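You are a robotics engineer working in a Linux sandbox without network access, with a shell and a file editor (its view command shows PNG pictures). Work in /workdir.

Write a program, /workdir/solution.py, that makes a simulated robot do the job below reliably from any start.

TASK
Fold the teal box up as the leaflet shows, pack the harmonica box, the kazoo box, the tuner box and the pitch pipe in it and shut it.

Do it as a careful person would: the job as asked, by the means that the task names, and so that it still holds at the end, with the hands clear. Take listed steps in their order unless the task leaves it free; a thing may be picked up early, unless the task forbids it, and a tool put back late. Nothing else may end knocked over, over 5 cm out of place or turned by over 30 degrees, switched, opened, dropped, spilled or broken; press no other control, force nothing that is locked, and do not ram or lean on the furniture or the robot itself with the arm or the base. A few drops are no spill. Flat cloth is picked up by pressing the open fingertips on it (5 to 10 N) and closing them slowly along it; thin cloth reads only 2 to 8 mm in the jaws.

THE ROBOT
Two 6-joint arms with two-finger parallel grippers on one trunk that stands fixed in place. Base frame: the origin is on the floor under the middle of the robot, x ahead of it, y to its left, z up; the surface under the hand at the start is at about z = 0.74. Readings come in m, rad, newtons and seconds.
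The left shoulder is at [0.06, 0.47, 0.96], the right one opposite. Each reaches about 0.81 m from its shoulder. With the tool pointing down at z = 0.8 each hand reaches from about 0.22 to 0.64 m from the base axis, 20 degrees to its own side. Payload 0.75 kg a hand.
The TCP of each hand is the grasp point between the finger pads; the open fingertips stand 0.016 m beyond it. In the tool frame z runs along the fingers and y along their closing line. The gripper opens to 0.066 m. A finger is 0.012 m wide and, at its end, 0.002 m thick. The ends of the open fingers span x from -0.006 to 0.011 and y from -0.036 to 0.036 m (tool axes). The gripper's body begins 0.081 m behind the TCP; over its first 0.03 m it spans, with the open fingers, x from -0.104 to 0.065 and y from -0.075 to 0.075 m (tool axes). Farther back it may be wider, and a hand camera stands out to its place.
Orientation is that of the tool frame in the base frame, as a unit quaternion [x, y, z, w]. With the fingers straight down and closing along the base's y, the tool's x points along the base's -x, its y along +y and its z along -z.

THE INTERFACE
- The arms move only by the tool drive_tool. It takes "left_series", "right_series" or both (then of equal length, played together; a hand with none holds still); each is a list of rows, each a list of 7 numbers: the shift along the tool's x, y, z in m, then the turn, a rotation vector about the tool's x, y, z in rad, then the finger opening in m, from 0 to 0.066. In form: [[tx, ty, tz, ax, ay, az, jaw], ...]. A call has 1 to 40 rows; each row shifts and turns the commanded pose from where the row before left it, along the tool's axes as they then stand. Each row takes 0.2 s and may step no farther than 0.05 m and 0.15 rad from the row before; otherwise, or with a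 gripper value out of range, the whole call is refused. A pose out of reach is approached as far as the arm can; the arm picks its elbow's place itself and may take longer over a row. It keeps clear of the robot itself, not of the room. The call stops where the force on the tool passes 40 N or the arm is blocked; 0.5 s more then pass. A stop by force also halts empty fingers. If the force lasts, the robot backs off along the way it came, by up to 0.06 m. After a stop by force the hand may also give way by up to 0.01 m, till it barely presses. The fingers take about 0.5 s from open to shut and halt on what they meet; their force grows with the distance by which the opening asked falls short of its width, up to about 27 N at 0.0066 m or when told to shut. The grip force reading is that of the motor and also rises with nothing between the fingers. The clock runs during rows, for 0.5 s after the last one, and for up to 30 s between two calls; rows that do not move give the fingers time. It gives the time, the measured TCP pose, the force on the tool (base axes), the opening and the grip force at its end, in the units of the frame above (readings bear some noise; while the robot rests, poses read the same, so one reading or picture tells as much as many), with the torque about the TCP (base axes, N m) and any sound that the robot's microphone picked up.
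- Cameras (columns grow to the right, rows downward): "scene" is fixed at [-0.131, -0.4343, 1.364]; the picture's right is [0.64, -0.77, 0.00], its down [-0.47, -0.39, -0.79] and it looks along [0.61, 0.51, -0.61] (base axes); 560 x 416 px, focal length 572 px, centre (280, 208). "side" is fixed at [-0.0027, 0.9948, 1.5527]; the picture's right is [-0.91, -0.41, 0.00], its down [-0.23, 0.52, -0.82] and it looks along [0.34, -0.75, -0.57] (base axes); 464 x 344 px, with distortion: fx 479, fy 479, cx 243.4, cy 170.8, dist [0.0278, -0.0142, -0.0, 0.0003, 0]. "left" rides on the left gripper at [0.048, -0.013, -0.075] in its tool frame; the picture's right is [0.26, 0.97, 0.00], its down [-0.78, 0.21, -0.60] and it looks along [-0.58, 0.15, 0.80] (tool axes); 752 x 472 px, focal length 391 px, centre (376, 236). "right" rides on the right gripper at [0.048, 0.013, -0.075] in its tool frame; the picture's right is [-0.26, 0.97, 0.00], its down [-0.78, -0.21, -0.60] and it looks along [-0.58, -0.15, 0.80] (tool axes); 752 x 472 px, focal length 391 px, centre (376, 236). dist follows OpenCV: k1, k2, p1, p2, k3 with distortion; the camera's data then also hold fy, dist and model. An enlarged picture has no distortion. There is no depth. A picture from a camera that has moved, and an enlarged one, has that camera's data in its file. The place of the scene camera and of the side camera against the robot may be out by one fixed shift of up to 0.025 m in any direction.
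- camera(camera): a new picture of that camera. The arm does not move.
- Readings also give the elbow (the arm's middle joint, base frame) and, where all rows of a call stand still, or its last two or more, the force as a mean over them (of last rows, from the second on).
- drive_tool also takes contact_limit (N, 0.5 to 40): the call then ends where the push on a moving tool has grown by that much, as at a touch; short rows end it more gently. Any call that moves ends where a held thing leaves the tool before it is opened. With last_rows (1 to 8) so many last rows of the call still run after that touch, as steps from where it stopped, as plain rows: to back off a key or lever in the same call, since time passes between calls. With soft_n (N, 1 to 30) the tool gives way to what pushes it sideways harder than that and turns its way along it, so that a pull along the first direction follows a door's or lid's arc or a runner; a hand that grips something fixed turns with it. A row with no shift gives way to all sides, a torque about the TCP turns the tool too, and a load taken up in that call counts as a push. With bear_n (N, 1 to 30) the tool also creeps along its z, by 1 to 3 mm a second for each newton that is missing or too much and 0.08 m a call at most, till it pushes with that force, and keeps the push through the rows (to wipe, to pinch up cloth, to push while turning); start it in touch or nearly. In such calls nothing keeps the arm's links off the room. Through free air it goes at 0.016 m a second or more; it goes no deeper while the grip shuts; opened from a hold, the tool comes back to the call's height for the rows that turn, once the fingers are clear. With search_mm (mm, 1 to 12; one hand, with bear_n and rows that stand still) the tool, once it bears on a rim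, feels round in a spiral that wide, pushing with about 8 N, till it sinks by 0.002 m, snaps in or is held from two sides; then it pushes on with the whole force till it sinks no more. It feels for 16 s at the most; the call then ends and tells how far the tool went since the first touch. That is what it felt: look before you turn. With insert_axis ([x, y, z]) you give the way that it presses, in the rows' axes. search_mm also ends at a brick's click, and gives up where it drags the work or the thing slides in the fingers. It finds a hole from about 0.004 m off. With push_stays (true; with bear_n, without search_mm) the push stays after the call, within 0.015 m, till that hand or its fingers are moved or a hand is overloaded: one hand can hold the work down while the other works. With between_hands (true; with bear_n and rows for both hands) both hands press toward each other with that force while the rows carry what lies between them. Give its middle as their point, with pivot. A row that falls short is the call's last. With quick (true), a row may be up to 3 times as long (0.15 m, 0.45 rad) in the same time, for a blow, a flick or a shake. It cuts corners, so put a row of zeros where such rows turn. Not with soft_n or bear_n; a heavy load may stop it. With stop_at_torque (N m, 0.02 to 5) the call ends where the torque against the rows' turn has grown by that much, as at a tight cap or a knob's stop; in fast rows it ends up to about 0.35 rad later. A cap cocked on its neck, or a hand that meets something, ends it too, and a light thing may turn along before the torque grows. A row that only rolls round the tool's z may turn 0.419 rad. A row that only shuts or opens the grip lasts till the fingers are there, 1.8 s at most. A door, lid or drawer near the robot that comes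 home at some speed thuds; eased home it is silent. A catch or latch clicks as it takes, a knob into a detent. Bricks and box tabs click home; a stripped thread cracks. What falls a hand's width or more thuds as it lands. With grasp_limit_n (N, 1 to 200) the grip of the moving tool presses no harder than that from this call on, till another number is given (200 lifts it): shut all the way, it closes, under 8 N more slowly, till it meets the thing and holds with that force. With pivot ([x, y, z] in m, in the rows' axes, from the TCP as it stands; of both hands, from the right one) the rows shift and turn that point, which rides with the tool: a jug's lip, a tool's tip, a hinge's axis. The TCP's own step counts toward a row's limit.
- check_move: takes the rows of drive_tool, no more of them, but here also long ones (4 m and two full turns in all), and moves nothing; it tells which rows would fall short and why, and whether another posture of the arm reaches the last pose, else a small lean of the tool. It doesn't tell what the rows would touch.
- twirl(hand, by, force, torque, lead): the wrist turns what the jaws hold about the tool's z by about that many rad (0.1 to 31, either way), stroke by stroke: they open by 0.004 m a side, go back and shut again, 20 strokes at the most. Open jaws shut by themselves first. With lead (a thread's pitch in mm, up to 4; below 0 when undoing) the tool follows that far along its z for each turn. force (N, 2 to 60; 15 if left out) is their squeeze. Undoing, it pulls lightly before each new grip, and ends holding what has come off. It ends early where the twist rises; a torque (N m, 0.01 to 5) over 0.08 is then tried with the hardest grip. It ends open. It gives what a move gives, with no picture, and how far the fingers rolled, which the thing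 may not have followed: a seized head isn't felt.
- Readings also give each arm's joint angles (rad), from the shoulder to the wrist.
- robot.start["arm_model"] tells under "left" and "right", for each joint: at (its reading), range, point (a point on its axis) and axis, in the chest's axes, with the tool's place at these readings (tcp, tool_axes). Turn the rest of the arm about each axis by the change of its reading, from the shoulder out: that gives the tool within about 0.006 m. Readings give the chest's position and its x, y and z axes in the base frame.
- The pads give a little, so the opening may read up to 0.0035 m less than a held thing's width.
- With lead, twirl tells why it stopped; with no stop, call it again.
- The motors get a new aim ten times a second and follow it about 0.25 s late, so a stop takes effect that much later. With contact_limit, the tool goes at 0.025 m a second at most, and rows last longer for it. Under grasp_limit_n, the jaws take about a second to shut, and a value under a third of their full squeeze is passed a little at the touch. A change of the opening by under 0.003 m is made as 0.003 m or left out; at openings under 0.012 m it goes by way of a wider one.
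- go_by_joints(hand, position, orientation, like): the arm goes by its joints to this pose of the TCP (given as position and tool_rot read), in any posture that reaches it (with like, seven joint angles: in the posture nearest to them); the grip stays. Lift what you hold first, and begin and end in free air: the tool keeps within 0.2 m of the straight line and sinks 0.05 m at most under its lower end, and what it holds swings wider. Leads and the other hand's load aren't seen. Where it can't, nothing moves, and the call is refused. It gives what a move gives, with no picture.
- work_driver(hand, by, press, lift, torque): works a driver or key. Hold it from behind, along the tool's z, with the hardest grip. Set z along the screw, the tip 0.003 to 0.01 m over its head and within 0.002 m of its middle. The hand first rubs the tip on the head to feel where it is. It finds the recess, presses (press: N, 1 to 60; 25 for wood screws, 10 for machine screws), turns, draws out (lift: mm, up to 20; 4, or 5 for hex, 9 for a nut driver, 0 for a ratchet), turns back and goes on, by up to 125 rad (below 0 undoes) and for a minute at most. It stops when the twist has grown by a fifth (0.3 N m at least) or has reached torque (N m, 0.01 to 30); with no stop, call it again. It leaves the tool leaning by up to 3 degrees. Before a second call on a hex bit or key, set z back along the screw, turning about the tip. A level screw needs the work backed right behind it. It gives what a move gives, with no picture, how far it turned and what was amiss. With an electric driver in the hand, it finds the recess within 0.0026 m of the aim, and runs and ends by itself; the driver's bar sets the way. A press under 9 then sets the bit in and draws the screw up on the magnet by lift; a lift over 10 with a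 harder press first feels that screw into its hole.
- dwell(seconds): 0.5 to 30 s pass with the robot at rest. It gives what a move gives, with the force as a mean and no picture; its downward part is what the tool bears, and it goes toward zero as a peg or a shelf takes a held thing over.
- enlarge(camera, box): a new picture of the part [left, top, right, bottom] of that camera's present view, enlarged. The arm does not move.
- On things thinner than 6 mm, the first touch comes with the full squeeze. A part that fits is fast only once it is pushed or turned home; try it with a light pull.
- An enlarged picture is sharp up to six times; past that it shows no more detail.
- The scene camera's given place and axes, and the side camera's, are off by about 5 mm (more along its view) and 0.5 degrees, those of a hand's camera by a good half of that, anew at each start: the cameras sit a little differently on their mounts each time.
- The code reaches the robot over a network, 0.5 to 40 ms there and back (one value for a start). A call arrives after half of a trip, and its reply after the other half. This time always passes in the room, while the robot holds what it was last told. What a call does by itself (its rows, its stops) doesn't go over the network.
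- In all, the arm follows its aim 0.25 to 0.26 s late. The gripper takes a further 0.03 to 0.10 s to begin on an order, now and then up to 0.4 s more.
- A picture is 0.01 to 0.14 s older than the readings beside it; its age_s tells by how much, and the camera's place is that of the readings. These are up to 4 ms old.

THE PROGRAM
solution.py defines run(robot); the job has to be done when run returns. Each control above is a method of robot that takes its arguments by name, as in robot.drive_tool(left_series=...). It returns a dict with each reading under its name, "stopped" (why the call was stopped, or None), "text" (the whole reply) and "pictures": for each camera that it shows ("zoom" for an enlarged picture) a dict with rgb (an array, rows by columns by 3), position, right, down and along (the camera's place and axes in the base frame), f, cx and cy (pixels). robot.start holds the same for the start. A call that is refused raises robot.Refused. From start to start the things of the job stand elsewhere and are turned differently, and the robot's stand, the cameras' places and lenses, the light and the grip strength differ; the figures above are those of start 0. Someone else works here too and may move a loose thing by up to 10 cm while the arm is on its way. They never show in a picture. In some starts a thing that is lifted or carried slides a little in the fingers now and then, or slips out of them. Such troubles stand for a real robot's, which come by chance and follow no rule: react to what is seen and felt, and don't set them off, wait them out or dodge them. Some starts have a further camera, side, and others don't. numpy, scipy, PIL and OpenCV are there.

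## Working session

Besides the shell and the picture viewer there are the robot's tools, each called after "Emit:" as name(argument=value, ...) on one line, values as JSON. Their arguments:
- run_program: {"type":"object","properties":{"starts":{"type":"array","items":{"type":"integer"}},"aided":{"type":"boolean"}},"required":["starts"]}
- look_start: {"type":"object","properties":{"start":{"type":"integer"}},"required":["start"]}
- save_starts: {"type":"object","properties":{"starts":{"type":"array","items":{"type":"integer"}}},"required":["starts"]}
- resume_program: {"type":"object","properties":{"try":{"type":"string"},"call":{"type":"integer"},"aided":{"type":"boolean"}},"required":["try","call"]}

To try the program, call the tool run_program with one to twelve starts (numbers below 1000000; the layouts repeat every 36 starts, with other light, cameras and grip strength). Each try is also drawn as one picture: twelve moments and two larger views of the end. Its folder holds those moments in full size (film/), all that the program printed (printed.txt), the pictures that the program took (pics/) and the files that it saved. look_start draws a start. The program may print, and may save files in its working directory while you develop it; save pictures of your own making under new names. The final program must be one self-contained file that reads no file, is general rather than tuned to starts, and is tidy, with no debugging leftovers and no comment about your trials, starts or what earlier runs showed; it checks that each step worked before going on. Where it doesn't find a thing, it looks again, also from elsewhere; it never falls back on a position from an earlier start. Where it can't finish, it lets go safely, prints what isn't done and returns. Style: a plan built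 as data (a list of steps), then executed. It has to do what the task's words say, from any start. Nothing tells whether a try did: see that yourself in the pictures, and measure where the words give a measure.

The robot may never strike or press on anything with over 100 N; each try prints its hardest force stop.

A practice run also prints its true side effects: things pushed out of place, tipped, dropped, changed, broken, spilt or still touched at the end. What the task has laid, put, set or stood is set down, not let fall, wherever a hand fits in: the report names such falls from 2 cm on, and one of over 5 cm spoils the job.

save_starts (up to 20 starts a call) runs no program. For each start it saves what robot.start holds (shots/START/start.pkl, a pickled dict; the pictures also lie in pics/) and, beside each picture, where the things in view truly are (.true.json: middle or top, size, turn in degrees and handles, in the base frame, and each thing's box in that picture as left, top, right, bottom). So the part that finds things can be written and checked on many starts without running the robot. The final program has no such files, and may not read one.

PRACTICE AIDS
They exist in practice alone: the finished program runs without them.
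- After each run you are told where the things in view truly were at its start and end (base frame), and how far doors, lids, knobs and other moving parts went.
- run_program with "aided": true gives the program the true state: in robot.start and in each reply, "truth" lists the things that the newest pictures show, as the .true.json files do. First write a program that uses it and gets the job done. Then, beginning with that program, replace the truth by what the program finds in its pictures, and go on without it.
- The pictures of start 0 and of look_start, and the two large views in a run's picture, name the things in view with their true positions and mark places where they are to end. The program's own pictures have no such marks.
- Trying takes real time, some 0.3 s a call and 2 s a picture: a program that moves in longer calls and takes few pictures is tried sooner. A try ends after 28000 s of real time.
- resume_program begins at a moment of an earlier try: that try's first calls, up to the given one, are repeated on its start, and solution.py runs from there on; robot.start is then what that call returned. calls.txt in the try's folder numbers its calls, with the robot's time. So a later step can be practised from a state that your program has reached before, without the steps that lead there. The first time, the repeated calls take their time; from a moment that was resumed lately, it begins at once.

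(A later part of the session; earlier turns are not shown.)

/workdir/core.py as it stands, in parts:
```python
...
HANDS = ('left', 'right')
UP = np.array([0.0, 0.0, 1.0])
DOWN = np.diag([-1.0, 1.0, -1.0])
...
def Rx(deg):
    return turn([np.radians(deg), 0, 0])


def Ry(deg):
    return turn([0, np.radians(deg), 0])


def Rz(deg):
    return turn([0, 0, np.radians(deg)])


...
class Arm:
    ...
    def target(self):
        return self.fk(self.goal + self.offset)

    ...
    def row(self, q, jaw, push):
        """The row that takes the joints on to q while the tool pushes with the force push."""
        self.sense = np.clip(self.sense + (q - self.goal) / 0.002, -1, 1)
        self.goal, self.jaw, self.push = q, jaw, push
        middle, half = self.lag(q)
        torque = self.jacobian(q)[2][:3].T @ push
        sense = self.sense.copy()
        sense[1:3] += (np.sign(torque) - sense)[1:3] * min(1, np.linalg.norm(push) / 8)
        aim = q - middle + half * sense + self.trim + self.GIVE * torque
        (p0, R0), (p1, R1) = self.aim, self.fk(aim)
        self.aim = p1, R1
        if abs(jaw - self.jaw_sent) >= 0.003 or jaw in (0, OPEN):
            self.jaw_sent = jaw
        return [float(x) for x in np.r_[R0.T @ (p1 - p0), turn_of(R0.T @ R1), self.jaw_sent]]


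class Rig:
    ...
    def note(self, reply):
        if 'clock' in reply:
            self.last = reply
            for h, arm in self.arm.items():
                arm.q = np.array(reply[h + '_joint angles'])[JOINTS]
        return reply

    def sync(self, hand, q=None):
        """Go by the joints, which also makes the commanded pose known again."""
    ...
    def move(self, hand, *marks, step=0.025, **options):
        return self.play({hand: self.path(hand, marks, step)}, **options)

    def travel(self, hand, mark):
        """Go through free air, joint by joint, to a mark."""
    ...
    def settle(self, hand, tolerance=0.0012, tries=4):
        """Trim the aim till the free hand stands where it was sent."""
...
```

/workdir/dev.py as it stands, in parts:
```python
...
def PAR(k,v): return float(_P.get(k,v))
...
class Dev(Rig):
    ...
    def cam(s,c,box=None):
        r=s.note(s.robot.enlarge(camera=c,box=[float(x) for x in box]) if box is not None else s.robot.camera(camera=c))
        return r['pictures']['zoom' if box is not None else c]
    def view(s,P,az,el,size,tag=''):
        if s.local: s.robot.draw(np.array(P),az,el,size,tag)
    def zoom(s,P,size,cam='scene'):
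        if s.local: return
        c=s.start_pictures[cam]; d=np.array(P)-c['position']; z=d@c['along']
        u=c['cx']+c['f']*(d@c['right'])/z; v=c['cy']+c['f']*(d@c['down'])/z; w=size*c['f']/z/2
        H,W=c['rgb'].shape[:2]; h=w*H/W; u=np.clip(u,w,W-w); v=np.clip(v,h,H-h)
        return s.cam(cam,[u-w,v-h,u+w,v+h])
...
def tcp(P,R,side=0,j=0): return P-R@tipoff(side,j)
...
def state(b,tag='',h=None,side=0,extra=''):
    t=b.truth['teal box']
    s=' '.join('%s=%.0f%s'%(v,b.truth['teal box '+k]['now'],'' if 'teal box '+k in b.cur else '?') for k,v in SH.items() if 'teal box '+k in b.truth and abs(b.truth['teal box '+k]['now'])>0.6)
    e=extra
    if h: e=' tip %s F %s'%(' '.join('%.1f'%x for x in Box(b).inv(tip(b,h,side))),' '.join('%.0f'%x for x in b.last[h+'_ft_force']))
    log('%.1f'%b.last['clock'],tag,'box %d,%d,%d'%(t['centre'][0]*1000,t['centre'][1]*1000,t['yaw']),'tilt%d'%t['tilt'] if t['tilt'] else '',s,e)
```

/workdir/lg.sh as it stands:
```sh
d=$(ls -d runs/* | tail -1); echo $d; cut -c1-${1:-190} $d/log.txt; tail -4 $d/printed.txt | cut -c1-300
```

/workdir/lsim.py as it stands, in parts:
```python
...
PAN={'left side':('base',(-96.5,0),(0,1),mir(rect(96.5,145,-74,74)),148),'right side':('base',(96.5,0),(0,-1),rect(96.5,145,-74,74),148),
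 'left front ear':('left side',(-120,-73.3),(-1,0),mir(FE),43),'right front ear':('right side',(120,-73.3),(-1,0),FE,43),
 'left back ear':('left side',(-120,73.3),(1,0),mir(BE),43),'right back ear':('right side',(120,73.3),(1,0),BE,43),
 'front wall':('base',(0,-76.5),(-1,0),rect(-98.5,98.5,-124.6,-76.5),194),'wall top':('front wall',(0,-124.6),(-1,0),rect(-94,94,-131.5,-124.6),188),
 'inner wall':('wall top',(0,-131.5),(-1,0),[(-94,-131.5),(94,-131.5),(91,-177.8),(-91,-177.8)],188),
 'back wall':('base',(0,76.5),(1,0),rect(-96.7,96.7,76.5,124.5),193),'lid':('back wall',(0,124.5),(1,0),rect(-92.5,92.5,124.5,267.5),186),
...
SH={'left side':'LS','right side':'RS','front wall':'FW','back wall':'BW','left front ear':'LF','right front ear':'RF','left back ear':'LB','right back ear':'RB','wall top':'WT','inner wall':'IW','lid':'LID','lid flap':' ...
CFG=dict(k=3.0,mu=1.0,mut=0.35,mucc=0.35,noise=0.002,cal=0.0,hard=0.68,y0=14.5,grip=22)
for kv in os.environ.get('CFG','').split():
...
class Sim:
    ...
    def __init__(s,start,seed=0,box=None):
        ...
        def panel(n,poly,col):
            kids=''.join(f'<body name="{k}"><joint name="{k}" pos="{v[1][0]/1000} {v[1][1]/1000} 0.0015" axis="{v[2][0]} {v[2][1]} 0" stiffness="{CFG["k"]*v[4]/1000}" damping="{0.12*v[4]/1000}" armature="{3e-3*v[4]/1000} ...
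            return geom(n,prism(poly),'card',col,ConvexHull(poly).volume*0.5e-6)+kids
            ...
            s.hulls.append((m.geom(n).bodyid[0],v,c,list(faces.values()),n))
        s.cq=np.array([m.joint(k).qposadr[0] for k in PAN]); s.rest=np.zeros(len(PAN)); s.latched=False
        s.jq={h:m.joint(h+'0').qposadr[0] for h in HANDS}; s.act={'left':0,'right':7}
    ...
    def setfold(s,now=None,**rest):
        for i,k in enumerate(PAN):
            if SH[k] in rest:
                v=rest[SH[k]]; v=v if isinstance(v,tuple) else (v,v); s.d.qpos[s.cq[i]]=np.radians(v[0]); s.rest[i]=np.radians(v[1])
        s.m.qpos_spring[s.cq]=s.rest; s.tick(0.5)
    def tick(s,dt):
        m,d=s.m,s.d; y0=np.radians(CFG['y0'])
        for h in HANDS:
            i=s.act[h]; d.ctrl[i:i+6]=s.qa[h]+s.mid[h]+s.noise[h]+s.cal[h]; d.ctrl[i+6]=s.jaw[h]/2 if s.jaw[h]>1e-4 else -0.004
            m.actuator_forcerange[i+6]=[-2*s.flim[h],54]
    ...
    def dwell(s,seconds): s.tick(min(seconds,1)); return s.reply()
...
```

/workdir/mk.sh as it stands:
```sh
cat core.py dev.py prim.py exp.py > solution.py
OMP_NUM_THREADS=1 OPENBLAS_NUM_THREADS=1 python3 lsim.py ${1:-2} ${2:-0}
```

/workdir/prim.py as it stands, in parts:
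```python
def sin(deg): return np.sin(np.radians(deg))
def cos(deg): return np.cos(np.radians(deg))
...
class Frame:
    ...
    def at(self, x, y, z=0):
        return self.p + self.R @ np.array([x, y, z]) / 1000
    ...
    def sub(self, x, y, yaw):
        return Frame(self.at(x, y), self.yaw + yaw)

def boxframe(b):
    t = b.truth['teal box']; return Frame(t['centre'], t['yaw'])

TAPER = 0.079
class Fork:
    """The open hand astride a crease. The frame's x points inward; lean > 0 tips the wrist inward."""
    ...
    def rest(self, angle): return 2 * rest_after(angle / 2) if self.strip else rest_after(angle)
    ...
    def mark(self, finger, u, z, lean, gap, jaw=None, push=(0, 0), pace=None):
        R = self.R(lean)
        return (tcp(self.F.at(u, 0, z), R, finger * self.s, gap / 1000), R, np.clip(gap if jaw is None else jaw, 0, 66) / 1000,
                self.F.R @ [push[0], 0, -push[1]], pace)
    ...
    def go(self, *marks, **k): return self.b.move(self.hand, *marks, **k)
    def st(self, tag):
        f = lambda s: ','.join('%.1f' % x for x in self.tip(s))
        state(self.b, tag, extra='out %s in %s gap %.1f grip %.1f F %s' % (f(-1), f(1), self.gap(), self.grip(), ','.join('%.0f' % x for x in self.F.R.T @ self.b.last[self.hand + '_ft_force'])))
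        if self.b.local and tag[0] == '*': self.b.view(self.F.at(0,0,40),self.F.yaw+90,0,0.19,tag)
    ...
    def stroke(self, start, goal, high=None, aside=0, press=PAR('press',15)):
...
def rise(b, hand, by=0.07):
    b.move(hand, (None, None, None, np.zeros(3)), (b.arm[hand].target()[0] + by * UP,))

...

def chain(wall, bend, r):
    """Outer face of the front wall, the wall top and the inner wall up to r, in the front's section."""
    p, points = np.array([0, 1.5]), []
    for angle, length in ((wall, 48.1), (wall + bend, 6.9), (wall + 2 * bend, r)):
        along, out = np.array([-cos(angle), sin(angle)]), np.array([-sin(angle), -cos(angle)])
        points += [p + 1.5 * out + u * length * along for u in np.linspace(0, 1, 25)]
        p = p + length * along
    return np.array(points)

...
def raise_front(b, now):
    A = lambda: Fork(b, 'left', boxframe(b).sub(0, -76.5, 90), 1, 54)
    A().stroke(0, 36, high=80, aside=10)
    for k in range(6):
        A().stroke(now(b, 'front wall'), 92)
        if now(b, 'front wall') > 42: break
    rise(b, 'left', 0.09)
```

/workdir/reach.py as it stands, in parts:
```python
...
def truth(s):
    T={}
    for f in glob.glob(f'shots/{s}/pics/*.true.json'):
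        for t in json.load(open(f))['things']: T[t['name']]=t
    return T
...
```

```bash
cd /workdir && sh lg.sh 170 | grep -v -E ' (stand|touch) box' | sed 's/LB=[-0-9?]* //; s/RB=[-0-9?]* //'
```

```text
runs/028_start2
276.0 ear held box 380,180,-2  LS=82 RS=85 RF=-1 
279.6 swing 46 box 380,181,-2  LS=82 RS=84 RF=48 
283.4 swing 101 box 380,181,-2  LS=82 RS=84 RF=101 
286.7 swing 155 box 379,181,-2  LS=82 RS=83 RF=147 
290.9 back box 379,181,-2  LS=82 RS=84 RF=85 
292.7 ear rest box 379,181,-2  LS=82 RS=81 RF=77 
298.9 EARS box 379,181,-2  LS=82 RS=81 LF=77 RF=77 
314.2 *fold 40 box 378,180,-2  LS=82 RS=81 LF=77 RF=77 WT=26 IW=15 out -42.5,32.3 in 6.4,3.4 gap 56.8 grip 6.1 F -10,-8,18
317.2 rest box 378,182,-2  LS=82 RS=81 LF=77 RF=77 WT=6 IW=-1 out -60.4,11.3 in 5.6,13.1 gap 66.0 grip 0.0 F -1,-1,-8
332.6 *fold 53 box 378,182,-2  LS=82 RS=81 LF=77 RF=77 WT=39 IW=14 out -38.1,37.9 in 0.9,4.2 gap 51.5 grip 6.1 F -9,-5,19
335.7 rest box 377,183,-2  LS=82 RS=81 LF=77 RF=77 WT=14 IW=-1 out -65.1,13.8 in -3.6,12.9 gap 61.5 grip 0.0 F 0,-1,-7
350.1 *fold 60 box 377,183,-2  LS=82 RS=81 LF=77 RF=77 WT=46 IW=13 out -35.2,37.9 in 6.8,3.9 gap 54.0 grip 5.6 F -5,-2,24
353.5 rest box 377,185,-2  LS=82 RS=81 LF=77 RF=77 WT=20 IW=1 out -62.3,15.2 in 2.5,15.2 gap 64.8 grip 0.1 F -1,-1,-7
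368.8 *fold 73 box 377,185,-2  LS=82 RS=81 LF=77 RF=77 WT=60 IW=12 out -29.8,37.5 in 9.2,4.3 gap 51.2 grip 5.9 F -3,-1,25
372.1 rest box 376,186,-2  LS=82 RS=81 LF=77 RF=77 WT=28 IW=1 out -51.2,13.3 in 10.7,9.9 gap 62.0 grip 0.1 F -5,-3,-7
383.4 *fold 86 box 376,186,-2  LS=82 RS=81 LF=77 RF=77 WT=83 IW=10 out -17.6,30.4 in 13.5,3.7 gap 41.0 grip 0.1 F -2,-3,23
387.8 rest box 375,189,-2  LS=82 RS=81 LF=77 RF=77 WT=41 IW=1 out -51.4,12.7 in 12.9,12.4 gap 64.3 grip 0.1 F -4,-4,-8
399.2 *fold 110 box 375,189,-2  LS=82 RS=81 LF=77 RF=77 WT=100 IW=10 out -5.3,25.0 in 19.8,3.9 gap 32.8 grip 0.0 F -4,-3,23
401.8 rest box 372,192,-3  LS=82 RS=81 LF=77 RF=77 WT=49 IW=1 out -44.5,17.3 in 15.4,14.6 gap 60.0 grip 0.1 F 2,1,-5
405.1 *grip box 375,187,-3  LS=82 RS=81 LF=77 RF=77 WT=53 IW=4 out -34.8,38.0 in -29.5,38.8 gap 5.3 grip 23.3 F -3,-3,-0
410.1 *swung box 375,190,-4  LS=82 RS=81 LF=84 RF=84 WT=133 IW=8 out 29.2,30.0 in 31.6,27.9 gap 3.2 grip 22.8 F -3,-4,11
412.7 *laid box 373,194,-4  LS=82 RS=81 LF=105 RF=105 WT=157 IW=13 out 40.6,10.3 in 52.7,3.4 gap 14.0 grip 3.1 F -2,-1,6
419.0 *rest box 375,185,-4  LS=79 RS=78 LF=77 RF=77 WT=82 IW=1 out -16.1,70.9 in 19.9,70.8 gap 36.0 grip 0.0 F -13,-12,-4
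420.2 PREBENT box 375,185,-4  LS=79 RS=78 LF=77 RF=77 WT=82 IW=1 
434.0 *fold 36 box 374,184,-4  LS=79 RS=78 FW=33 LF=77 RF=77 WT=96 IW=1 out -40.0,29.5 in 5.9,2.9 gap 53.0 grip 5.9 F -2,-6,26
436.7 rest box 373,185,-4  LS=79 RS=78 FW=12 LF=77 RF=77 WT=84 IW=2 out -58.3,22.8 in 4.0,13.8 gap 63.0 grip 0.0 F -2,-1,-8
447.5 *fold 56 box 373,185,-4  LS=77 RS=76 FW=59 LF=80 RF=80 WT=84 IW=1 out -32.9,34.7 in 6.2,3.9 gap 49.8 grip 5.2 F -5,-5,20
450.1 rest box 373,186,-4  LS=77 RS=76 FW=24 LF=77 RF=77 WT=85 IW=1 out -53.7,23.1 in 7.0,12.2 gap 61.7 grip 0.1 F -0,-0,-8
457.9 *fold 72 box 373,186,-4  LS=76 RS=76 FW=76 LF=96 RF=96 WT=75 IW=1 out -25.5,32.5 in 9.1,3.5 gap 45.2 grip 0.0 F -5,-3,21
460.9 rest box 372,187,-4  LS=76 RS=76 FW=30 LF=77 RF=77 WT=75 IW=1 out -53.0,18.5 in 8.3,11.4 gap 61.7 grip 0.2 F -1,1,-8
469.0 *fold 78 box 372,187,-4  LS=75 RS=75 FW=80 LF=99 RF=99 WT=70 out -22.3,29.8 in 12.1,2.9 gap 43.7 grip 0.0 F -4,-2,22
472.9 rest box 370,190,-5  LS=75 RS=75 FW=38 LF=77 RF=77 WT=72 out -48.8,13.3 in 13.7,13.2 gap 62.5 grip 0.1 F -2,-1,-8
482.4 *fold 92 box 370,190,-5  LS=78 RS=78 FW=94 LF=115 RF=116 WT=64 out -12.5,27.1 in 19.5,3.5 gap 39.8 grip 0.1 F -1,1,26
484.6 rest box 370,191,-5  LS=78 RS=78 FW=45 LF=77 RF=77 WT=69 out -41.2,16.6 in 18.5,10.9 gap 60.0 grip 0.0 F -0,-0,-7
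486.1 FRONT box 370,191,-5  LS=78 RS=78 FW=45 LF=77 RF=77 WT=69 
491.2 *above box 370,191,-5  LS=78 RS=78 FW=45 LF=77 RF=77 WT=69 out -68.9,82.4 in -26.9,82.6 gap 42.0 grip 0.2 F -1,-2,3
493.3 *58,45 box 370,194,-5  LS=80 RS=79 FW=55 LF=89 RF=90 WT=97 IW=2 out -40.3,59.9 in 8.7,60.6 gap 49.0 grip 0.0 F -12,-10,0
494.8 *70,57 box 370,194,-5  LS=88 RS=88 FW=63 LF=102 RF=103 WT=102 IW=5 out -29.8,53.1 in 18.5,53.2 gap 48.3 grip 0.1 F -8,-2,16
496.4 *78,60 box 370,194,-5  LS=88 RS=88 FW=64 LF=111 RF=112 WT=99 IW=10 out -21.5,52.1 in 20.3,51.7 gap 41.8 grip 0.1 F -13,-4,24
498.0 *85,63 box 370,194,-5  LS=88 RS=88 FW=66 LF=122 RF=122 WT=92 IW=18 out -16.9,51.7 in 21.0,51.1 gap 38.0 grip 0.0 F -13,-4,36
STOP stopped in row 2 (left hand): the force on the tool passed its limit at 46 N (the readings are from after the stop); the commanded pose is now the measured one
498.9 *90,70 box 370,194,-5  LS=87 RS=87 FW=66 LF=108 RF=109 WT=99 IW=8 out -14.3,53.8 in 20.5,53.0 gap 34.8 grip 0.0 F 7,7,2
STOP stopped in row 4 (left hand): the force on the tool passed its limit at 47 N (the readings are from after the stop); the commanded pose is now the measured one
500.1 *90,80 box 370,194,-5  LS=88 RS=88 FW=63 LF=103 RF=104 WT=100 IW=8 out -8.9,55.0 in 19.0,53.1 gap 28.0 grip 0.0 F 6,5,2
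STOP stopped in row 3 (left hand): the force on the tool passed its limit at 46 N (the readings are from after the stop); the commanded pose is now the measured one
501.2 *90,90 box 370,193,-5  LS=89 RS=88 FW=57 LF=95 RF=96 WT=102 IW=8 out -9.2,55.3 in 11.7,53.0 gap 21.0 grip 0.0 F 5,6,1
STOP stopped in row 3 (left hand): the force on the tool passed its limit at 40 N (the readings are from after the stop); the commanded pose is now the measured one
502.5 *squeeze box 372,205,-4 tilt6 LS=85 RS=84 FW=7 BW=-1 LF=80 RF=80 WT=119 IW=9 out -14.7,32.0 in -14.7,32.0 gap 0.0 grip 18.2 F -1,-3,0
504.3 *off box 375,249,-4 tilt5 LS=79 RS=78 FW=28 BW=1 LF=77 RF=77 WT=87 IW=5 out -25.8,75.0 in 40.2,75.3 gap 66.0 grip 0.1 F -1,-1,-8
```

```bash
cd /workdir
python3 - <<'E'
s=open('lsim.py').read()
s=s.replace('''stiffness="{CFG["k"]*v[4]/1000}" damping''','''stiffness="{CFG["k"]*v[4]/1000}" frictionloss="{0.1*v[4]/1000}" damping''')
s=s.replace("m.qpos_spring[s.cq]=s.rest\n            if not s.latched","m.qpos_spring[s.cq]=s.rest\n            s.work=np.maximum(s.work,s.rest); kk=CFG['my']*s.wid*(1-0.15*np.minimum(1,s.work/0.8))/(y0+CFG['hard']*s.work)\n            if s.latched: kk[6:9]=8\n            m.jnt_stiffness[s.cj]=kk\n            if not s.latched")
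s=s.replace("s.rest=np.zeros(len(PAN));","s.rest=np.zeros(len(PAN)); s.work=s.rest.copy(); s.wid=np.array([v[4] for v in PAN.values()])/1000; s.cj=[m.joint(k).id for k in PAN];")
s=s.replace("CFG=dict(k=3.0,mu=1.0,mut=0.35,mucc=0.35","CFG=dict(k=3.0,my=1.7,mu=1.0,mut=0.45,mucc=0.5")
open('lsim.py','w').write(s)
s=open('core.py').read()
s=s.replace("min(1, np.linalg.norm(push) / 8)","np.clip(-push[2] / 8, 0, 1)")
open('core.py','w').write(s)
s=open('prim.py').read()
s=s[:s.index('def chain(')]
s+='''def chain(wall, top, inner, r):
    """Outer face of the front wall, the wall top and the inner wall up to r, in the front's section."""
    p, points = np.array([0, 1.5]), []
    for angle, length in ((wall, 48.1), (wall + top, 6.9), (wall + top + inner, r)):
        along, out = np.array([-cos(angle), sin(angle)]), np.array([-sin(angle), -cos(angle)])
        points += [p + 1.5 * out + u * length * along for u in np.linspace(0, 1, 25)]
        p = p + length * along
    return np.array(points)

def prebend(b, now):
    A = lambda: Fork(b, 'left', boxframe(b).sub(0, -124.6, 90), 1, 53.7)
    both = lambda: now(b, 'wall top') + now(b, 'inner wall')
    A().stroke(0, 40, high=80)
    for k in range(4):
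        A().stroke(both(), 66)
        if both() > 17: break
    rise(b, 'left', 0.08)

def roll_over(b, box, top, x=PAR('x', -20)):
    """The right fingertips take the front up and over while the left hand holds the floor down."""
    R = box.R @ Rx(-25) @ Rz(-90) @ DOWN
    stand = lambda z, push=0, pace=None: (tcp(box.at(x, PAR('ay', 10), z), R), R, 0, -push * UP, pace)
    b.travel('left', stand(90)); b.move('left', stand(11)); b.settle('left'); b.move('left', stand(4, pace=0.004), stand(4, 20))
    F = box.sub(x, -76.5, 90)
    def on(u, z, tilt, push=(0, 0)):
        R = F.R @ Ry(-tilt) @ Rz(PAR('rr', 180)) @ DOWN
        return F.at(u, 0, z) - R @ [0.002 + 0.005 * (1 if PAR('rr', 180) else -1), 0, 0.016], R, 0, F.R @ [push[0], 0, -push[1]]
    edge = chain(0, top, 0, 46.8)[-1]
    b.travel('right', on(edge[0] - 14, 70, 22)); b.move('right', on(edge[0] - 14, 12, 22)); b.settle('right')
    depth = edge[1] - 7
    b.move('right', on(edge[0] - 10, 7, 22), on(edge[0] + 5, 7, 22)); state(b, 'wedge', 'right')
    r = 46.8 - depth - 4
    def rising(a):
        e = chain(a, top + np.interp(a, [0, 20], [4, 14]), 4, 46.8)[-1]
        near = e * (1 - 5 / np.hypot(*e)) + [0, -depth]
        face = chain(a, top + 14, 4, r)[-1]
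        w = np.clip((a + top + 18 - 60) / 30, 0, 1)
        return on(*(near * (1 - w) + face * w), np.interp(a, [0, 90], [22, 35]), (np.interp(a, [0, 30, 90], [2, 3, 4]), 0))
    for part in np.split(np.linspace(0, 91, 24), 4):
        b.move('right', *[rising(a) for a in part]); state(b, 'up %d' % part[-1], 'right'); b.view(F.at(0, 0, 40), F.yaw + 90, 0, 0.25)
    def over(a):
        return on(*chain(91, min(a, 95), max(a - 95, 6), r)[-1], np.interp(a, [40, 100, 140], [35, 35, 25]), (np.interp(a, [40, 55, 100, 140], [4, 9, 6, 4]), np.interp(a, [40, 100, 140], [2, 10, 14])))
    for part in np.split(np.linspace(top + 14, PAR('over', 140), 24), 4):
        b.move('right', *[over(a) for a in part]); state(b, 'over %d' % part[-1], 'right'); b.view(F.at(0, 0, 40), F.yaw + 90, 0, 0.25)
    back = [on(*chain(91 - 46 * u, 95 - 47 * u, 45 - 27 * u, r)[-1], 25 + 5 * u, (3 - 3 * u, 8 - 8 * u)) for u in np.linspace(0, 1, 10)]
    b.move('right', *back, on(-75, 85, 25)); state(b, 'front up'); b.view(F.at(0, 0, 40), F.yaw + 90, 0, 0.25)

def curl(b, box, wall, top, inner, r=PAR('r',36)):
    f = Fork(b, 'left', box.sub(0, -76.5, 90), PAR('cflip',1))
    #        wall, top, inner, lean, clear, push in, push down, slide
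    keys = np.array([(wall, top, inner, 0, 25, 0, 1, 0), (wall + 14, top + 15, inner + 8, 0, 15, 1.5, 4, 1), (73, 76, inner + 14, 0, 10, 2.5, 6, 2), (82, 85, inner + 19, 0, 3, 3, 8, 3),
                     (88, 90, 42, 0, 0, 3, 10, 4), (90, 90, 55, 5, -2, 1, 12, 4), (90, 90, 72, 9, -3, 0, 15, 4), (90, 90, 90, 12, -4, 0, 18, 4)], float)
    def on(k, higher=0):
        lean, clear, inward, down, slide = k[3:]
        P = chain(*k[:3], r); d = (P - P[-1]).T
        depth, width = np.array([sin(lean), cos(lean)]) @ d, np.array([-cos(lean), sin(lean)]) @ d
        span = max((width - TAPER * depth)[depth >= (-60 if k[0] < 80 else -1)].max(), 0)
        gap = min(66, span + max(clear, 0))
        return f.mark(1, P[-1, 0] + slide * PAR('slide',1) - min(higher, 10) * 0.7, P[-1, 1] + higher, lean, gap, min(66, span + clear), (inward, down))
    start = keys[0] * [1, 1, 1, 1, 1, 0, 0, 0]
    b.travel('left', on(start, 30)); f.go(on(start, 10)); b.settle('left'); f.st('*above')
    for k0, k1 in zip(keys, keys[1:]):
        stop = f.go(*[on(k0 + u * (k1 - k0)) for u in np.linspace(0, 1, 6)[1:]], grasp_limit_n=200); f.st('*%d,%d,%d' % tuple(k1[:3]))
        if stop: break
    p, R = b.arm['left'].target()
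    if not stop: f.go((p, R, 0), (p, R, 0)); f.st('*squeeze')
    f.go((p, R, 0.066, np.zeros(3)), (p, R, 0.066), (p + 0.07 * UP, f.R(0))); f.st('*off')
'''
open('prim.py','w').write(s)
E
cat > exp.py <<'E'
PARK={'right':([0.33,-0.2,0.93],DOWN,0.0),'left':([0.40,0.25,0.93],DOWN,0.066)}
def now(b,n): return b.truth['teal box '+n]['now']
def run(robot):
    b=Dev(robot)
    for h in HANDS: b.sync(h)
    if b.local:
        robot.setfold(LS=82,RS=82,LF=77,RF=77,WT=20); robot.hide=('side','back ear'); b.note(robot.dwell(seconds=0.5))
    else:
        b.cam('side'); b.cam('scene'); prebend(b,now)
    state(b,'PREBENT')
    roll_over(b,boxframe(b),now(b,'wall top'))
    b.travel('right',PARK['right']); rise(b,'left',0.11); state(b,'FRONT')
    curl(b,boxframe(b),now(b,'front wall'),now(b,'wall top'),now(b,'inner wall'))
    b.travel('left',PARK['left'])
    b.zoom(boxframe(b).at(0,-40,20),0.3,'side'); b.zoom(boxframe(b).at(0,-40,20),0.3,'scene')
E
BOX="(0.375,0.18,0)" sh mk.sh | cut -c1-150; grep -n -E ' 298\.[0-9] s' runs/028_start2/calls.txt
```

```text
2.4 PREBENT box 375,179,0  LS=82 RS=82 LF=77 RF=77 WT=20 
18.3 wedge box 375,179,0  LS=82 RS=82 LF=77 RF=77 WT=19  tip -21.7 -179.8 2.3 F -10 -15 12
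19.9 up 19 box 375,179,0  LS=82 RS=82 FW=13 LF=77 RF=77 WT=39 IW=8  tip -22.0 -155.3 42.9 F 1 -2 -12
21.6 up 43 box 375,179,0  LS=82 RS=82 FW=36 LF=77 RF=77 WT=42 IW=9  tip -22.1 -124.9 67.7 F -10 -18 7
23.3 up 67 box 375,179,0  LS=80 RS=80 FW=66 LF=84 RF=84 WT=36 IW=6  tip -22.2 -90.0 82.3 F -11 -18 7
25.0 up 91 box 375,179,0  LS=80 RS=80 FW=90 LF=95 RF=95 WT=35 IW=6  tip -22.7 -54.8 80.2 F -12 -21 8
26.7 over 56 box 375,179,0  LS=80 RS=80 FW=92 LF=103 RF=103 WT=49 IW=11  tip -22.8 -43.4 70.5 F -14 -27 12
STOP force 40
27.4 over 84 box 375,179,0  LS=80 RS=80 FW=92 LF=102 RF=102 WT=49 IW=11  tip -22.8 -43.3 70.4 F 1 1 -1
STOP force 45
28.1 over 112 box 375,180,0  LS=80 RS=80 FW=92 LF=102 RF=102 WT=49 IW=11  tip -22.6 -43.1 70.4 F -1 -1 0
STOP force 43
28.8 over 140 box 375,180,0  LS=80 RS=80 FW=92 LF=102 RF=102 WT=48 IW=10  tip -22.6 -43.7 71.3 F 4 5 -0
STOP force 43
29.5 front up box 375,180,0  LS=81 RS=81 FW=92 LF=99 RF=99 WT=45 IW=10 
35.5 FRONT box 375,181,0  LS=82 RS=82 FW=46 LF=79 RF=79 WT=21 
41.0 *above box 375,181,0  LS=82 RS=82 FW=46 LF=79 RF=79 WT=21 out -84.1,84.8 in -59.1,84.8 gap 25.0 grip 0.0 F 3,2,9
42.5 *59,35,7 box 374,235,0  LS=82 RS=82 FW=42 LF=78 RF=78 WT=22 out -37.6,72.9 in -10.2,73.6 gap 27.4 grip 0.0 F -14,-10,-4
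44.0 *73,76,13 box 372,294,0  LS=82 RS=82 FW=42 LF=78 RF=78 WT=22 out -12.1,44.5 in 38.0,46.6 gap 50.2 grip 0.0 F -9,-7,-3
45.5 *82,85,18 box 370,315,0  LS=82 RS=82 FW=40 LF=77 RF=77 WT=21 out 3.5,28.8 in 50.0,30.8 gap 46.6 grip 0.0 F -7,-5,1
47.0 *88,90,42 box 370,316,0  LS=82 RS=82 FW=42 LF=78 RF=78 WT=21 out 11.3,16.4 in 47.4,17.4 gap 36.1 grip 0.0 F 1,1,11
48.5 *90,90,55 box 369,325,0  LS=81 RS=81 FW=44 LF=78 RF=78 WT=21 out 16.0,2.2 in 44.6,1.0 gap 28.6 grip 0.0 F -5,-4,-0
50.0 *90,90,72 box 369,325,0  LS=81 RS=81 FW=45 LF=78 RF=78 WT=21 out 20.9,3.0 in 44.3,0.8 gap 23.5 grip 5.1 F 2,-1,13
TEXT TOUCH inner wall/leftrail
51.5 *90,90,90 box 368,333,1  LS=82 RS=82 FW=42 LF=78 RF=78 WT=22 IW=1 out 31.1,2.5 in 44.2,0.9 gap 13.2 grip 10.9 F 12,3,22
53.0 *squeeze box 367,339,1  LS=82 RS=82 FW=42 LF=77 RF=77 WT=22 out 44.2,0.9 in 44.1,0.9 gap -0.0 grip 22.0 F 17,6,23
55.2 *off box 368,339,1  LS=81 RS=81 FW=44 LF=78 RF=78 WT=21 out -23.3,84.2 in 42.7,84.4 gap 66.0 grip 0.0 F -1,-1,-9
sim 57s real 11s
312:312 298.9 s drive_tool
313:313 298.9 s camera
```

View /workdir/tmp/l.png

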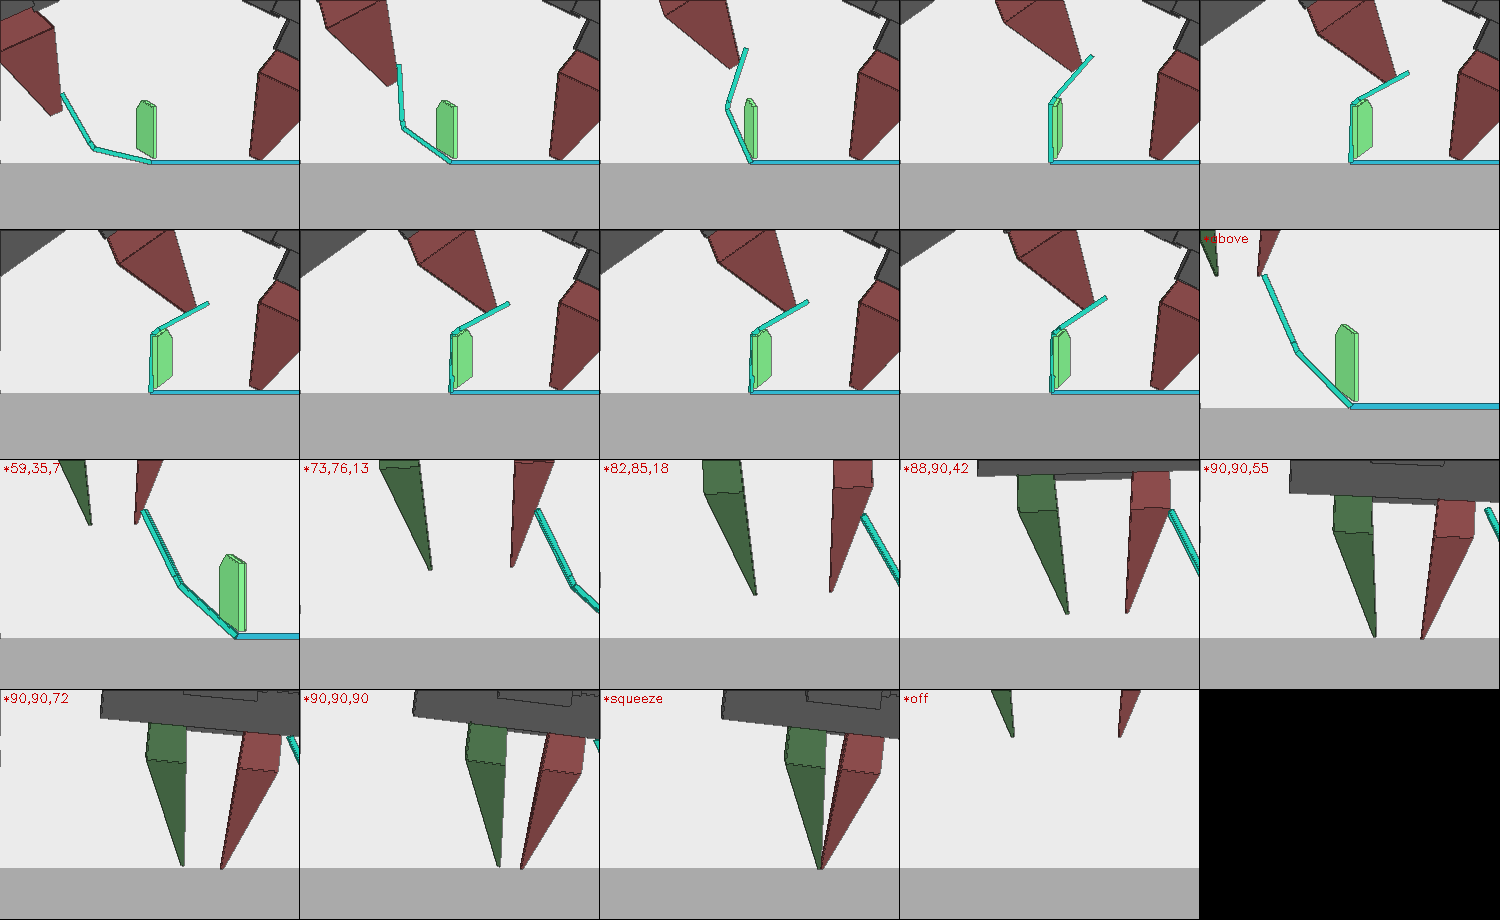

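```bash
cd /workdir && python3 - <<'E'
s=open('prim.py').read()
s=s.replace("x=PAR('x', -20)","x=PAR('x', -35)")
s=s.replace("        R = F.R @ Ry(-tilt) @ Rz(PAR('rr', 180)) @ DOWN\n","        R = F.R @ Rz(-PAR('aim', 15)) @ Ry(-tilt) @ Rz(PAR('rr', 180)) @ DOWN\n")
s=s.replace("np.interp(a, [0, 90], [22, 35]), (np.interp(a, [0, 30, 90], [2, 3, 4]), 0))","np.interp(a, [0, 90], [22, 48]), (np.interp(a, [0, 30, 90], [2, 3, 4]), 0))")
s=s.replace("np.interp(a, [40, 100, 140], [35, 35, 25]), (np.interp(a, [40, 55, 100, 140], [4, 9, 6, 4]), np.interp(a, [40, 100, 140], [2, 10, 14])))","np.interp(a, [40, 100, 140], [48, 45, 40]), (np.interp(a, [40, 55, 100, 140], [4, 6, 3, 2]), np.interp(a, [40, 100, 140], [2, 10, 12])))")
s=s.replace("PAR('over', 140)","PAR('over', 115)").replace("45 - 27 * u, r)[-1], 25 + 5 * u,","20 - 15 * u, r)[-1], 43 - 8 * u,")
a=s.index("    keys = np.array([(wall, top, inner, 0, 25"); b=s.index("    def on(k, higher=0):")
s=s[:a]+'''    keys = np.array([(wall, top, inner, 25, 25, 0, 0, -8), (wall + 11, top + 22, inner + 5, 25, 15, 1.5, 4, 3), (73, 79, inner + 10, 15, 10, 2.5, 6, 6), (83, 87, 20, 5, 3, 3, 8, 6),
                     (88, 90, 38, 0, 0, 3, 10, 6), (90, 90, 55, 5, -2, 1, 12, 6), (90, 90, 72, 9, -3, 0, 15, 6), (90, 90, 90, 12, -4, 0, 18, 6)], float)
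'''+s[b:]
s=s.replace("P[-1, 1] + higher, lean, gap","P[-1, 1] + higher - slide * (slide < 0) * 0.4, lean, gap").replace("start = keys[0] * [1, 1, 1, 1, 1, 0, 0, 0]","start = keys[0]")
open('prim.py','w').write(s)
E
BOX="(0.375,0.18,0)" sh mk.sh | cut -c1-150
```

```text
2.4 PREBENT box 375,179,0  LS=82 RS=82 LF=77 RF=77 WT=20 
18.9 wedge box 375,179,0  LS=82 RS=82 LF=77 RF=77 WT=19 IW=-1  tip -37.8 -181.3 2.2 F -9 -17 13
20.5 up 19 box 375,179,0  LS=82 RS=82 FW=13 LF=77 RF=77 WT=40 IW=9  tip -37.3 -155.1 43.0 F 1 -2 -12
22.2 up 43 box 375,179,0  LS=82 RS=82 FW=36 LF=77 RF=77 WT=43 IW=9  tip -36.8 -124.0 67.1 F -3 -8 -2
23.9 up 67 box 375,179,0  LS=80 RS=80 FW=66 LF=84 RF=84 WT=36 IW=6  tip -36.6 -89.5 81.4 F -7 -15 9
25.6 up 91 box 375,179,0  LS=80 RS=80 FW=91 LF=95 RF=95 WT=34 IW=6  tip -36.8 -54.7 78.7 F -7 -16 11
27.3 over 51 box 375,179,0  LS=80 RS=80 FW=92 LF=102 RF=102 WT=47 IW=10  tip -36.8 -46.1 71.4 F -7 -19 15
29.0 over 72 box 375,180,0  LS=80 RS=80 FW=93 LF=106 RF=106 WT=50 IW=23  tip -36.7 -42.3 64.8 F -10 -24 28
STOP force 40
29.6 over 93 box 375,180,0  LS=81 RS=81 FW=92 LF=106 RF=106 WT=51 IW=20  tip -36.7 -42.6 65.4 F -0 -0 1
STOP force 45
30.3 over 115 box 375,180,0  LS=81 RS=81 FW=92 LF=106 RF=106 WT=50 IW=23  tip -36.6 -42.3 64.7 F 2 2 0
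STOP force 43
31.0 front up box 375,180,0  LS=81 RS=81 FW=92 LF=106 RF=106 WT=50 IW=25 
37.9 FRONT box 375,180,0  LS=82 RS=82 FW=46 LF=79 RF=79 WT=23 IW=8 
42.8 *above box 375,180,0  LS=82 RS=82 FW=46 LF=79 RF=79 WT=23 IW=8 out -83.7,101.0 in -61.0,90.4 gap 25.0 grip 0.0 F 2,1,9
44.3 *57,44,12 box 375,186,0  LS=81 RS=81 FW=47 LF=79 RF=79 WT=50 IW=24 out -24.1,87.4 in -9.2,80.5 gap 16.4 grip 0.0 F -9,-8,4
45.8 *73,79,17 box 375,186,0  LS=86 RS=86 FW=80 LF=100 RF=100 WT=73 IW=26 out -6.1,67.0 in 42.1,54.9 gap 49.8 grip 0.0 F 8,6,16
47.3 *83,87,20 box 374,185,0  LS=88 RS=88 FW=85 LF=89 RF=89 WT=80 IW=23 out 1.1,51.1 in 47.7,47.4 gap 46.7 grip 0.0 F 9,8,25
STOP force 40
48.6 *88,90,38 box 374,185,0  LS=89 RS=89 FW=80 LF=89 RF=89 WT=84 IW=24 out -3.7,49.1 in 40.2,47.3 gap 43.9 grip 7.2 F 1,1,-0
50.4 *off box 375,256,0  LS=86 RS=86 FW=48 LF=83 RF=83 WT=43 IW=8 out -13.7,118.8 in 52.3,118.6 gap 66.0 grip 0.0 F -1,-2,-8
sim 52s real 11s
```

View /workdir/tmp/l.png

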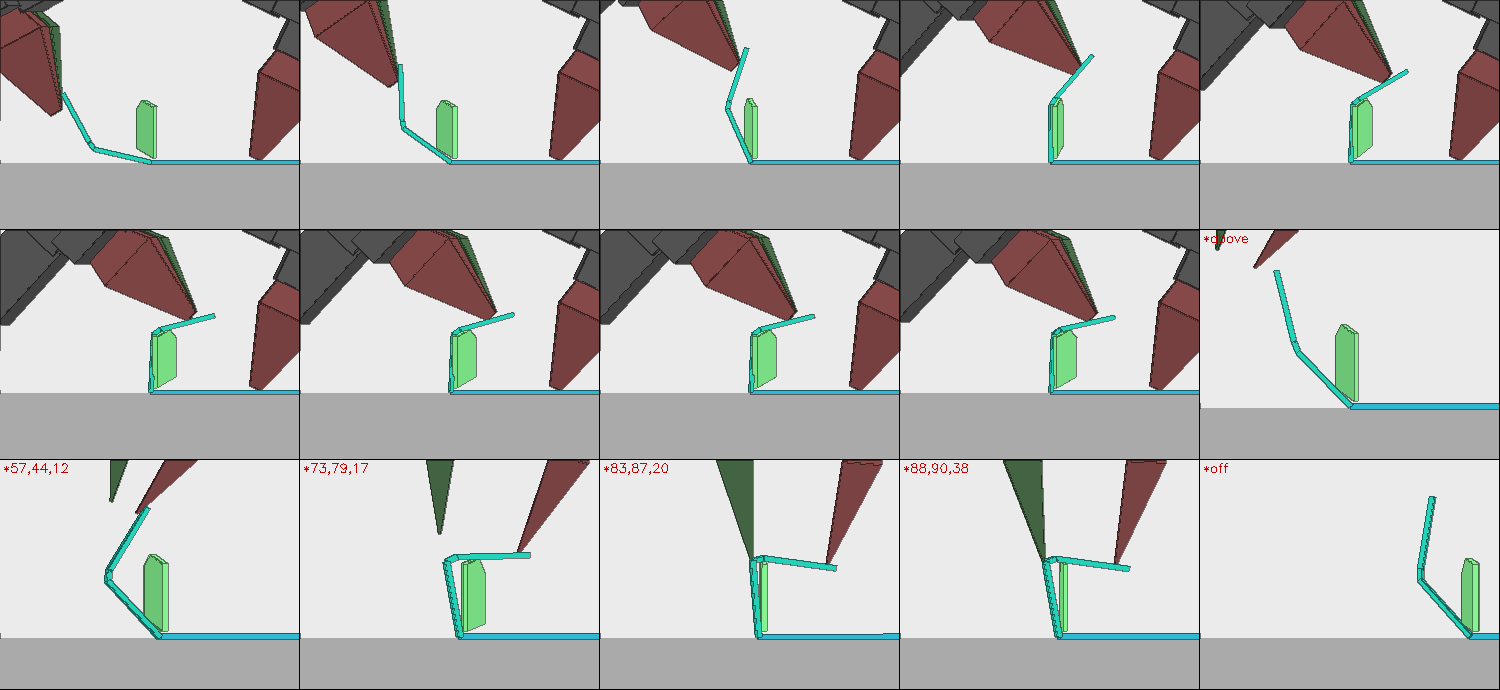

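```bash
cd /workdir && python3 - <<'E'
s=open('prim.py').read()
a=s.index("    edge = chain(0, top, 0, 46.8)[-1]"); b=s.index("def curl(")
s=s[:a]+'''    edge = chain(0, top, 0, 46.8)[-1]
    depth = min(15, edge[1] - 7); z = edge[1] - depth
    b.travel('right', on(edge[0] - 16, 70, 22)); b.move('right', on(edge[0] - 16, z, 22)); b.settle('right')
    b.move('right', on(edge[0] + 3, z, 22)); state(b, 'wedge', 'right')
    r = 46.8 - depth - 4
    def rising(a):
        bend = top + np.interp(a, [0, 20], [6, 24])
        e = chain(a, bend, 5, 46.8)[-1]
        near = e * (1 - 2 / np.hypot(*e)) + [0, -depth]
        w = np.clip((a + bend - 60) / 30, 0, 1)
        return on(*(near * (1 - w) + chain(a, bend, 5, r)[-1] * w), np.interp(a, [0, 90], [22, 48]), (np.interp(a, [0, 30, 90], [2, 3, 4]), 0))
    for part in np.split(np.linspace(0, 93, 24), 4):
        b.move('right', *[rising(a) for a in part]); state(b, 'up %d' % part[-1], 'right'); b.view(F.at(0, 0, 40), F.yaw + 90, 0, 0.25)
    back = [on(*chain(91 - 46 * u, top + 24 * (1 - u), 5 - 5 * u, r)[-1], 48 - 12 * u) for u in np.linspace(0, 1, 8)]
    b.move('right', *back, on(-75, 75, 30)); state(b, 'front up'); b.view(F.at(0, 0, 40), F.yaw + 90, 0, 0.25)

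'''+s[b:]
a=s.index("    keys = np.array([(wall, top, inner, 25, 25"); b=s.index("    def on(k, higher=0):")
s=s[:a]+'''    keys = np.array([(wall, top, inner, 25, 25, 0, 0, -8), (wall + 8, top + 22, inner + 5, 25, 20, 1.5, 4, 3), (75, 78, 14, 15, 16, 2.5, 6, 4), (85, 86, 20, 4, 14, 3, 8, 4),
                     (88, 90, 36, 0, 10, 3, 10, 4), (90, 90, 52, 4, -1, 1, 12, 4), (90, 90, 72, 9, -3, 0, 15, 4), (90, 90, 90, 12, -4, 0, 18, 4)], float)
'''+s[b:]
s=s.replace("""        A().stroke(both(), 66)
        if both() > 17: break""","""        A().stroke(both(), 88)
        if both() > 36: break""").replace("for k in range(4):\n        A().stroke(both()","for k in range(6):\n        A().stroke(both()")
open('prim.py','w').write(s)
E
sed -i "s/WT=20)/WT=PAR('wt',41))/" exp.py; BOX="(0.375,0.18,0)" sh mk.sh | cut -c1-150
```

```text
2.4 PREBENT box 375,180,0  LS=82 RS=82 LF=77 RF=77 WT=41 
18.5 wedge box 375,179,0  LS=82 RS=82 LF=77 RF=77 WT=41  tip -37.6 -171.4 19.6 F -10 -18 15
20.1 up 20 box 375,179,0  LS=82 RS=82 FW=11 LF=77 RF=77 WT=71 IW=8  tip -37.0 -130.7 48.2 F -8 -17 7
21.8 up 44 box 375,179,0  LS=82 RS=82 FW=36 LF=77 RF=77 WT=75 IW=8  tip -36.9 -103.4 62.4 F -8 -17 8
23.5 up 68 box 375,179,0  LS=80 RS=80 FW=68 LF=84 RF=84 WT=65 IW=5  tip -36.7 -71.0 70.9 F -8 -16 11
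25.2 up 93 box 375,179,0  LS=81 RS=81 FW=92 LF=107 RF=107 WT=61 IW=8  tip -36.1 -42.9 65.5 F -10 -23 17
27.7 front up box 375,179,0  LS=82 RS=82 FW=48 LF=80 RF=80 WT=43 
34.3 FRONT box 375,180,0  LS=82 RS=82 FW=46 LF=79 RF=79 WT=41 
39.3 *above box 375,180,0  LS=82 RS=82 FW=46 LF=79 RF=79 WT=41 out -75.6,103.2 in -53.0,92.6 gap 25.0 grip 0.0 F -1,-1,-9
40.8 *53,63,4 box 375,180,0  LS=81 RS=81 FW=48 LF=79 RF=79 WT=78 IW=10 out -27.9,84.2 in -2.8,72.8 gap 27.5 grip 0.0 F -8,-8,1
42.3 *75,78,14 box 375,181,0  LS=85 RS=85 FW=83 LF=109 RF=109 WT=80 IW=11 out -14.1,71.2 in 39.3,57.6 gap 55.1 grip 0.0 F 8,7,15
43.8 *85,86,20 box 375,188,0  LS=90 RS=90 FW=90 LF=90 RF=90 WT=93 IW=12 out -6.0,44.0 in 52.0,41.1 gap 58.0 grip 0.0 F 10,8,15
45.3 *88,90,36 box 374,186,0  LS=90 RS=90 FW=90 LF=90 RF=90 WT=94 IW=29 out -3.2,28.2 in 47.2,28.9 gap 50.4 grip 0.0 F 8,7,20
46.8 *90,90,52 box 375,184,0  LS=90 RS=90 FW=90 LF=90 RF=90 WT=94 IW=53 out 2.2,17.6 in 33.8,15.6 gap 31.7 grip 3.5 F -9,-7,11
48.3 *90,90,72 box 374,184,0  LS=90 RS=90 FW=90 LF=90 RF=90 WT=95 IW=70 out 0.1,9.6 in 24.1,6.0 gap 24.3 grip 6.4 F -12,-10,10
TEXT CLICK
49.8 *90,90,90 box 373,190,0  LS=90 RS=90 FW=91 LF=90 RF=90 WT=90 IW=90 out 4.7,6.0 in 19.0,3.4 gap 14.6 grip 16.4 F -6,-7,17
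51.3 *squeeze box 373,190,0  LS=90 RS=90 FW=91 LF=90 RF=90 WT=91 IW=90 out 4.4,5.9 in 16.9,3.5 gap 12.7 grip 22.0 F -6,-6,17
53.5 *off box 376,209,1  LS=90 RS=90 FW=90 LF=90 RF=90 WT=90 IW=90 out -24.2,86.2 in 41.8,86.1 gap 66.0 grip 0.0 F -1,-1,-9
sim 55s real 11s
```

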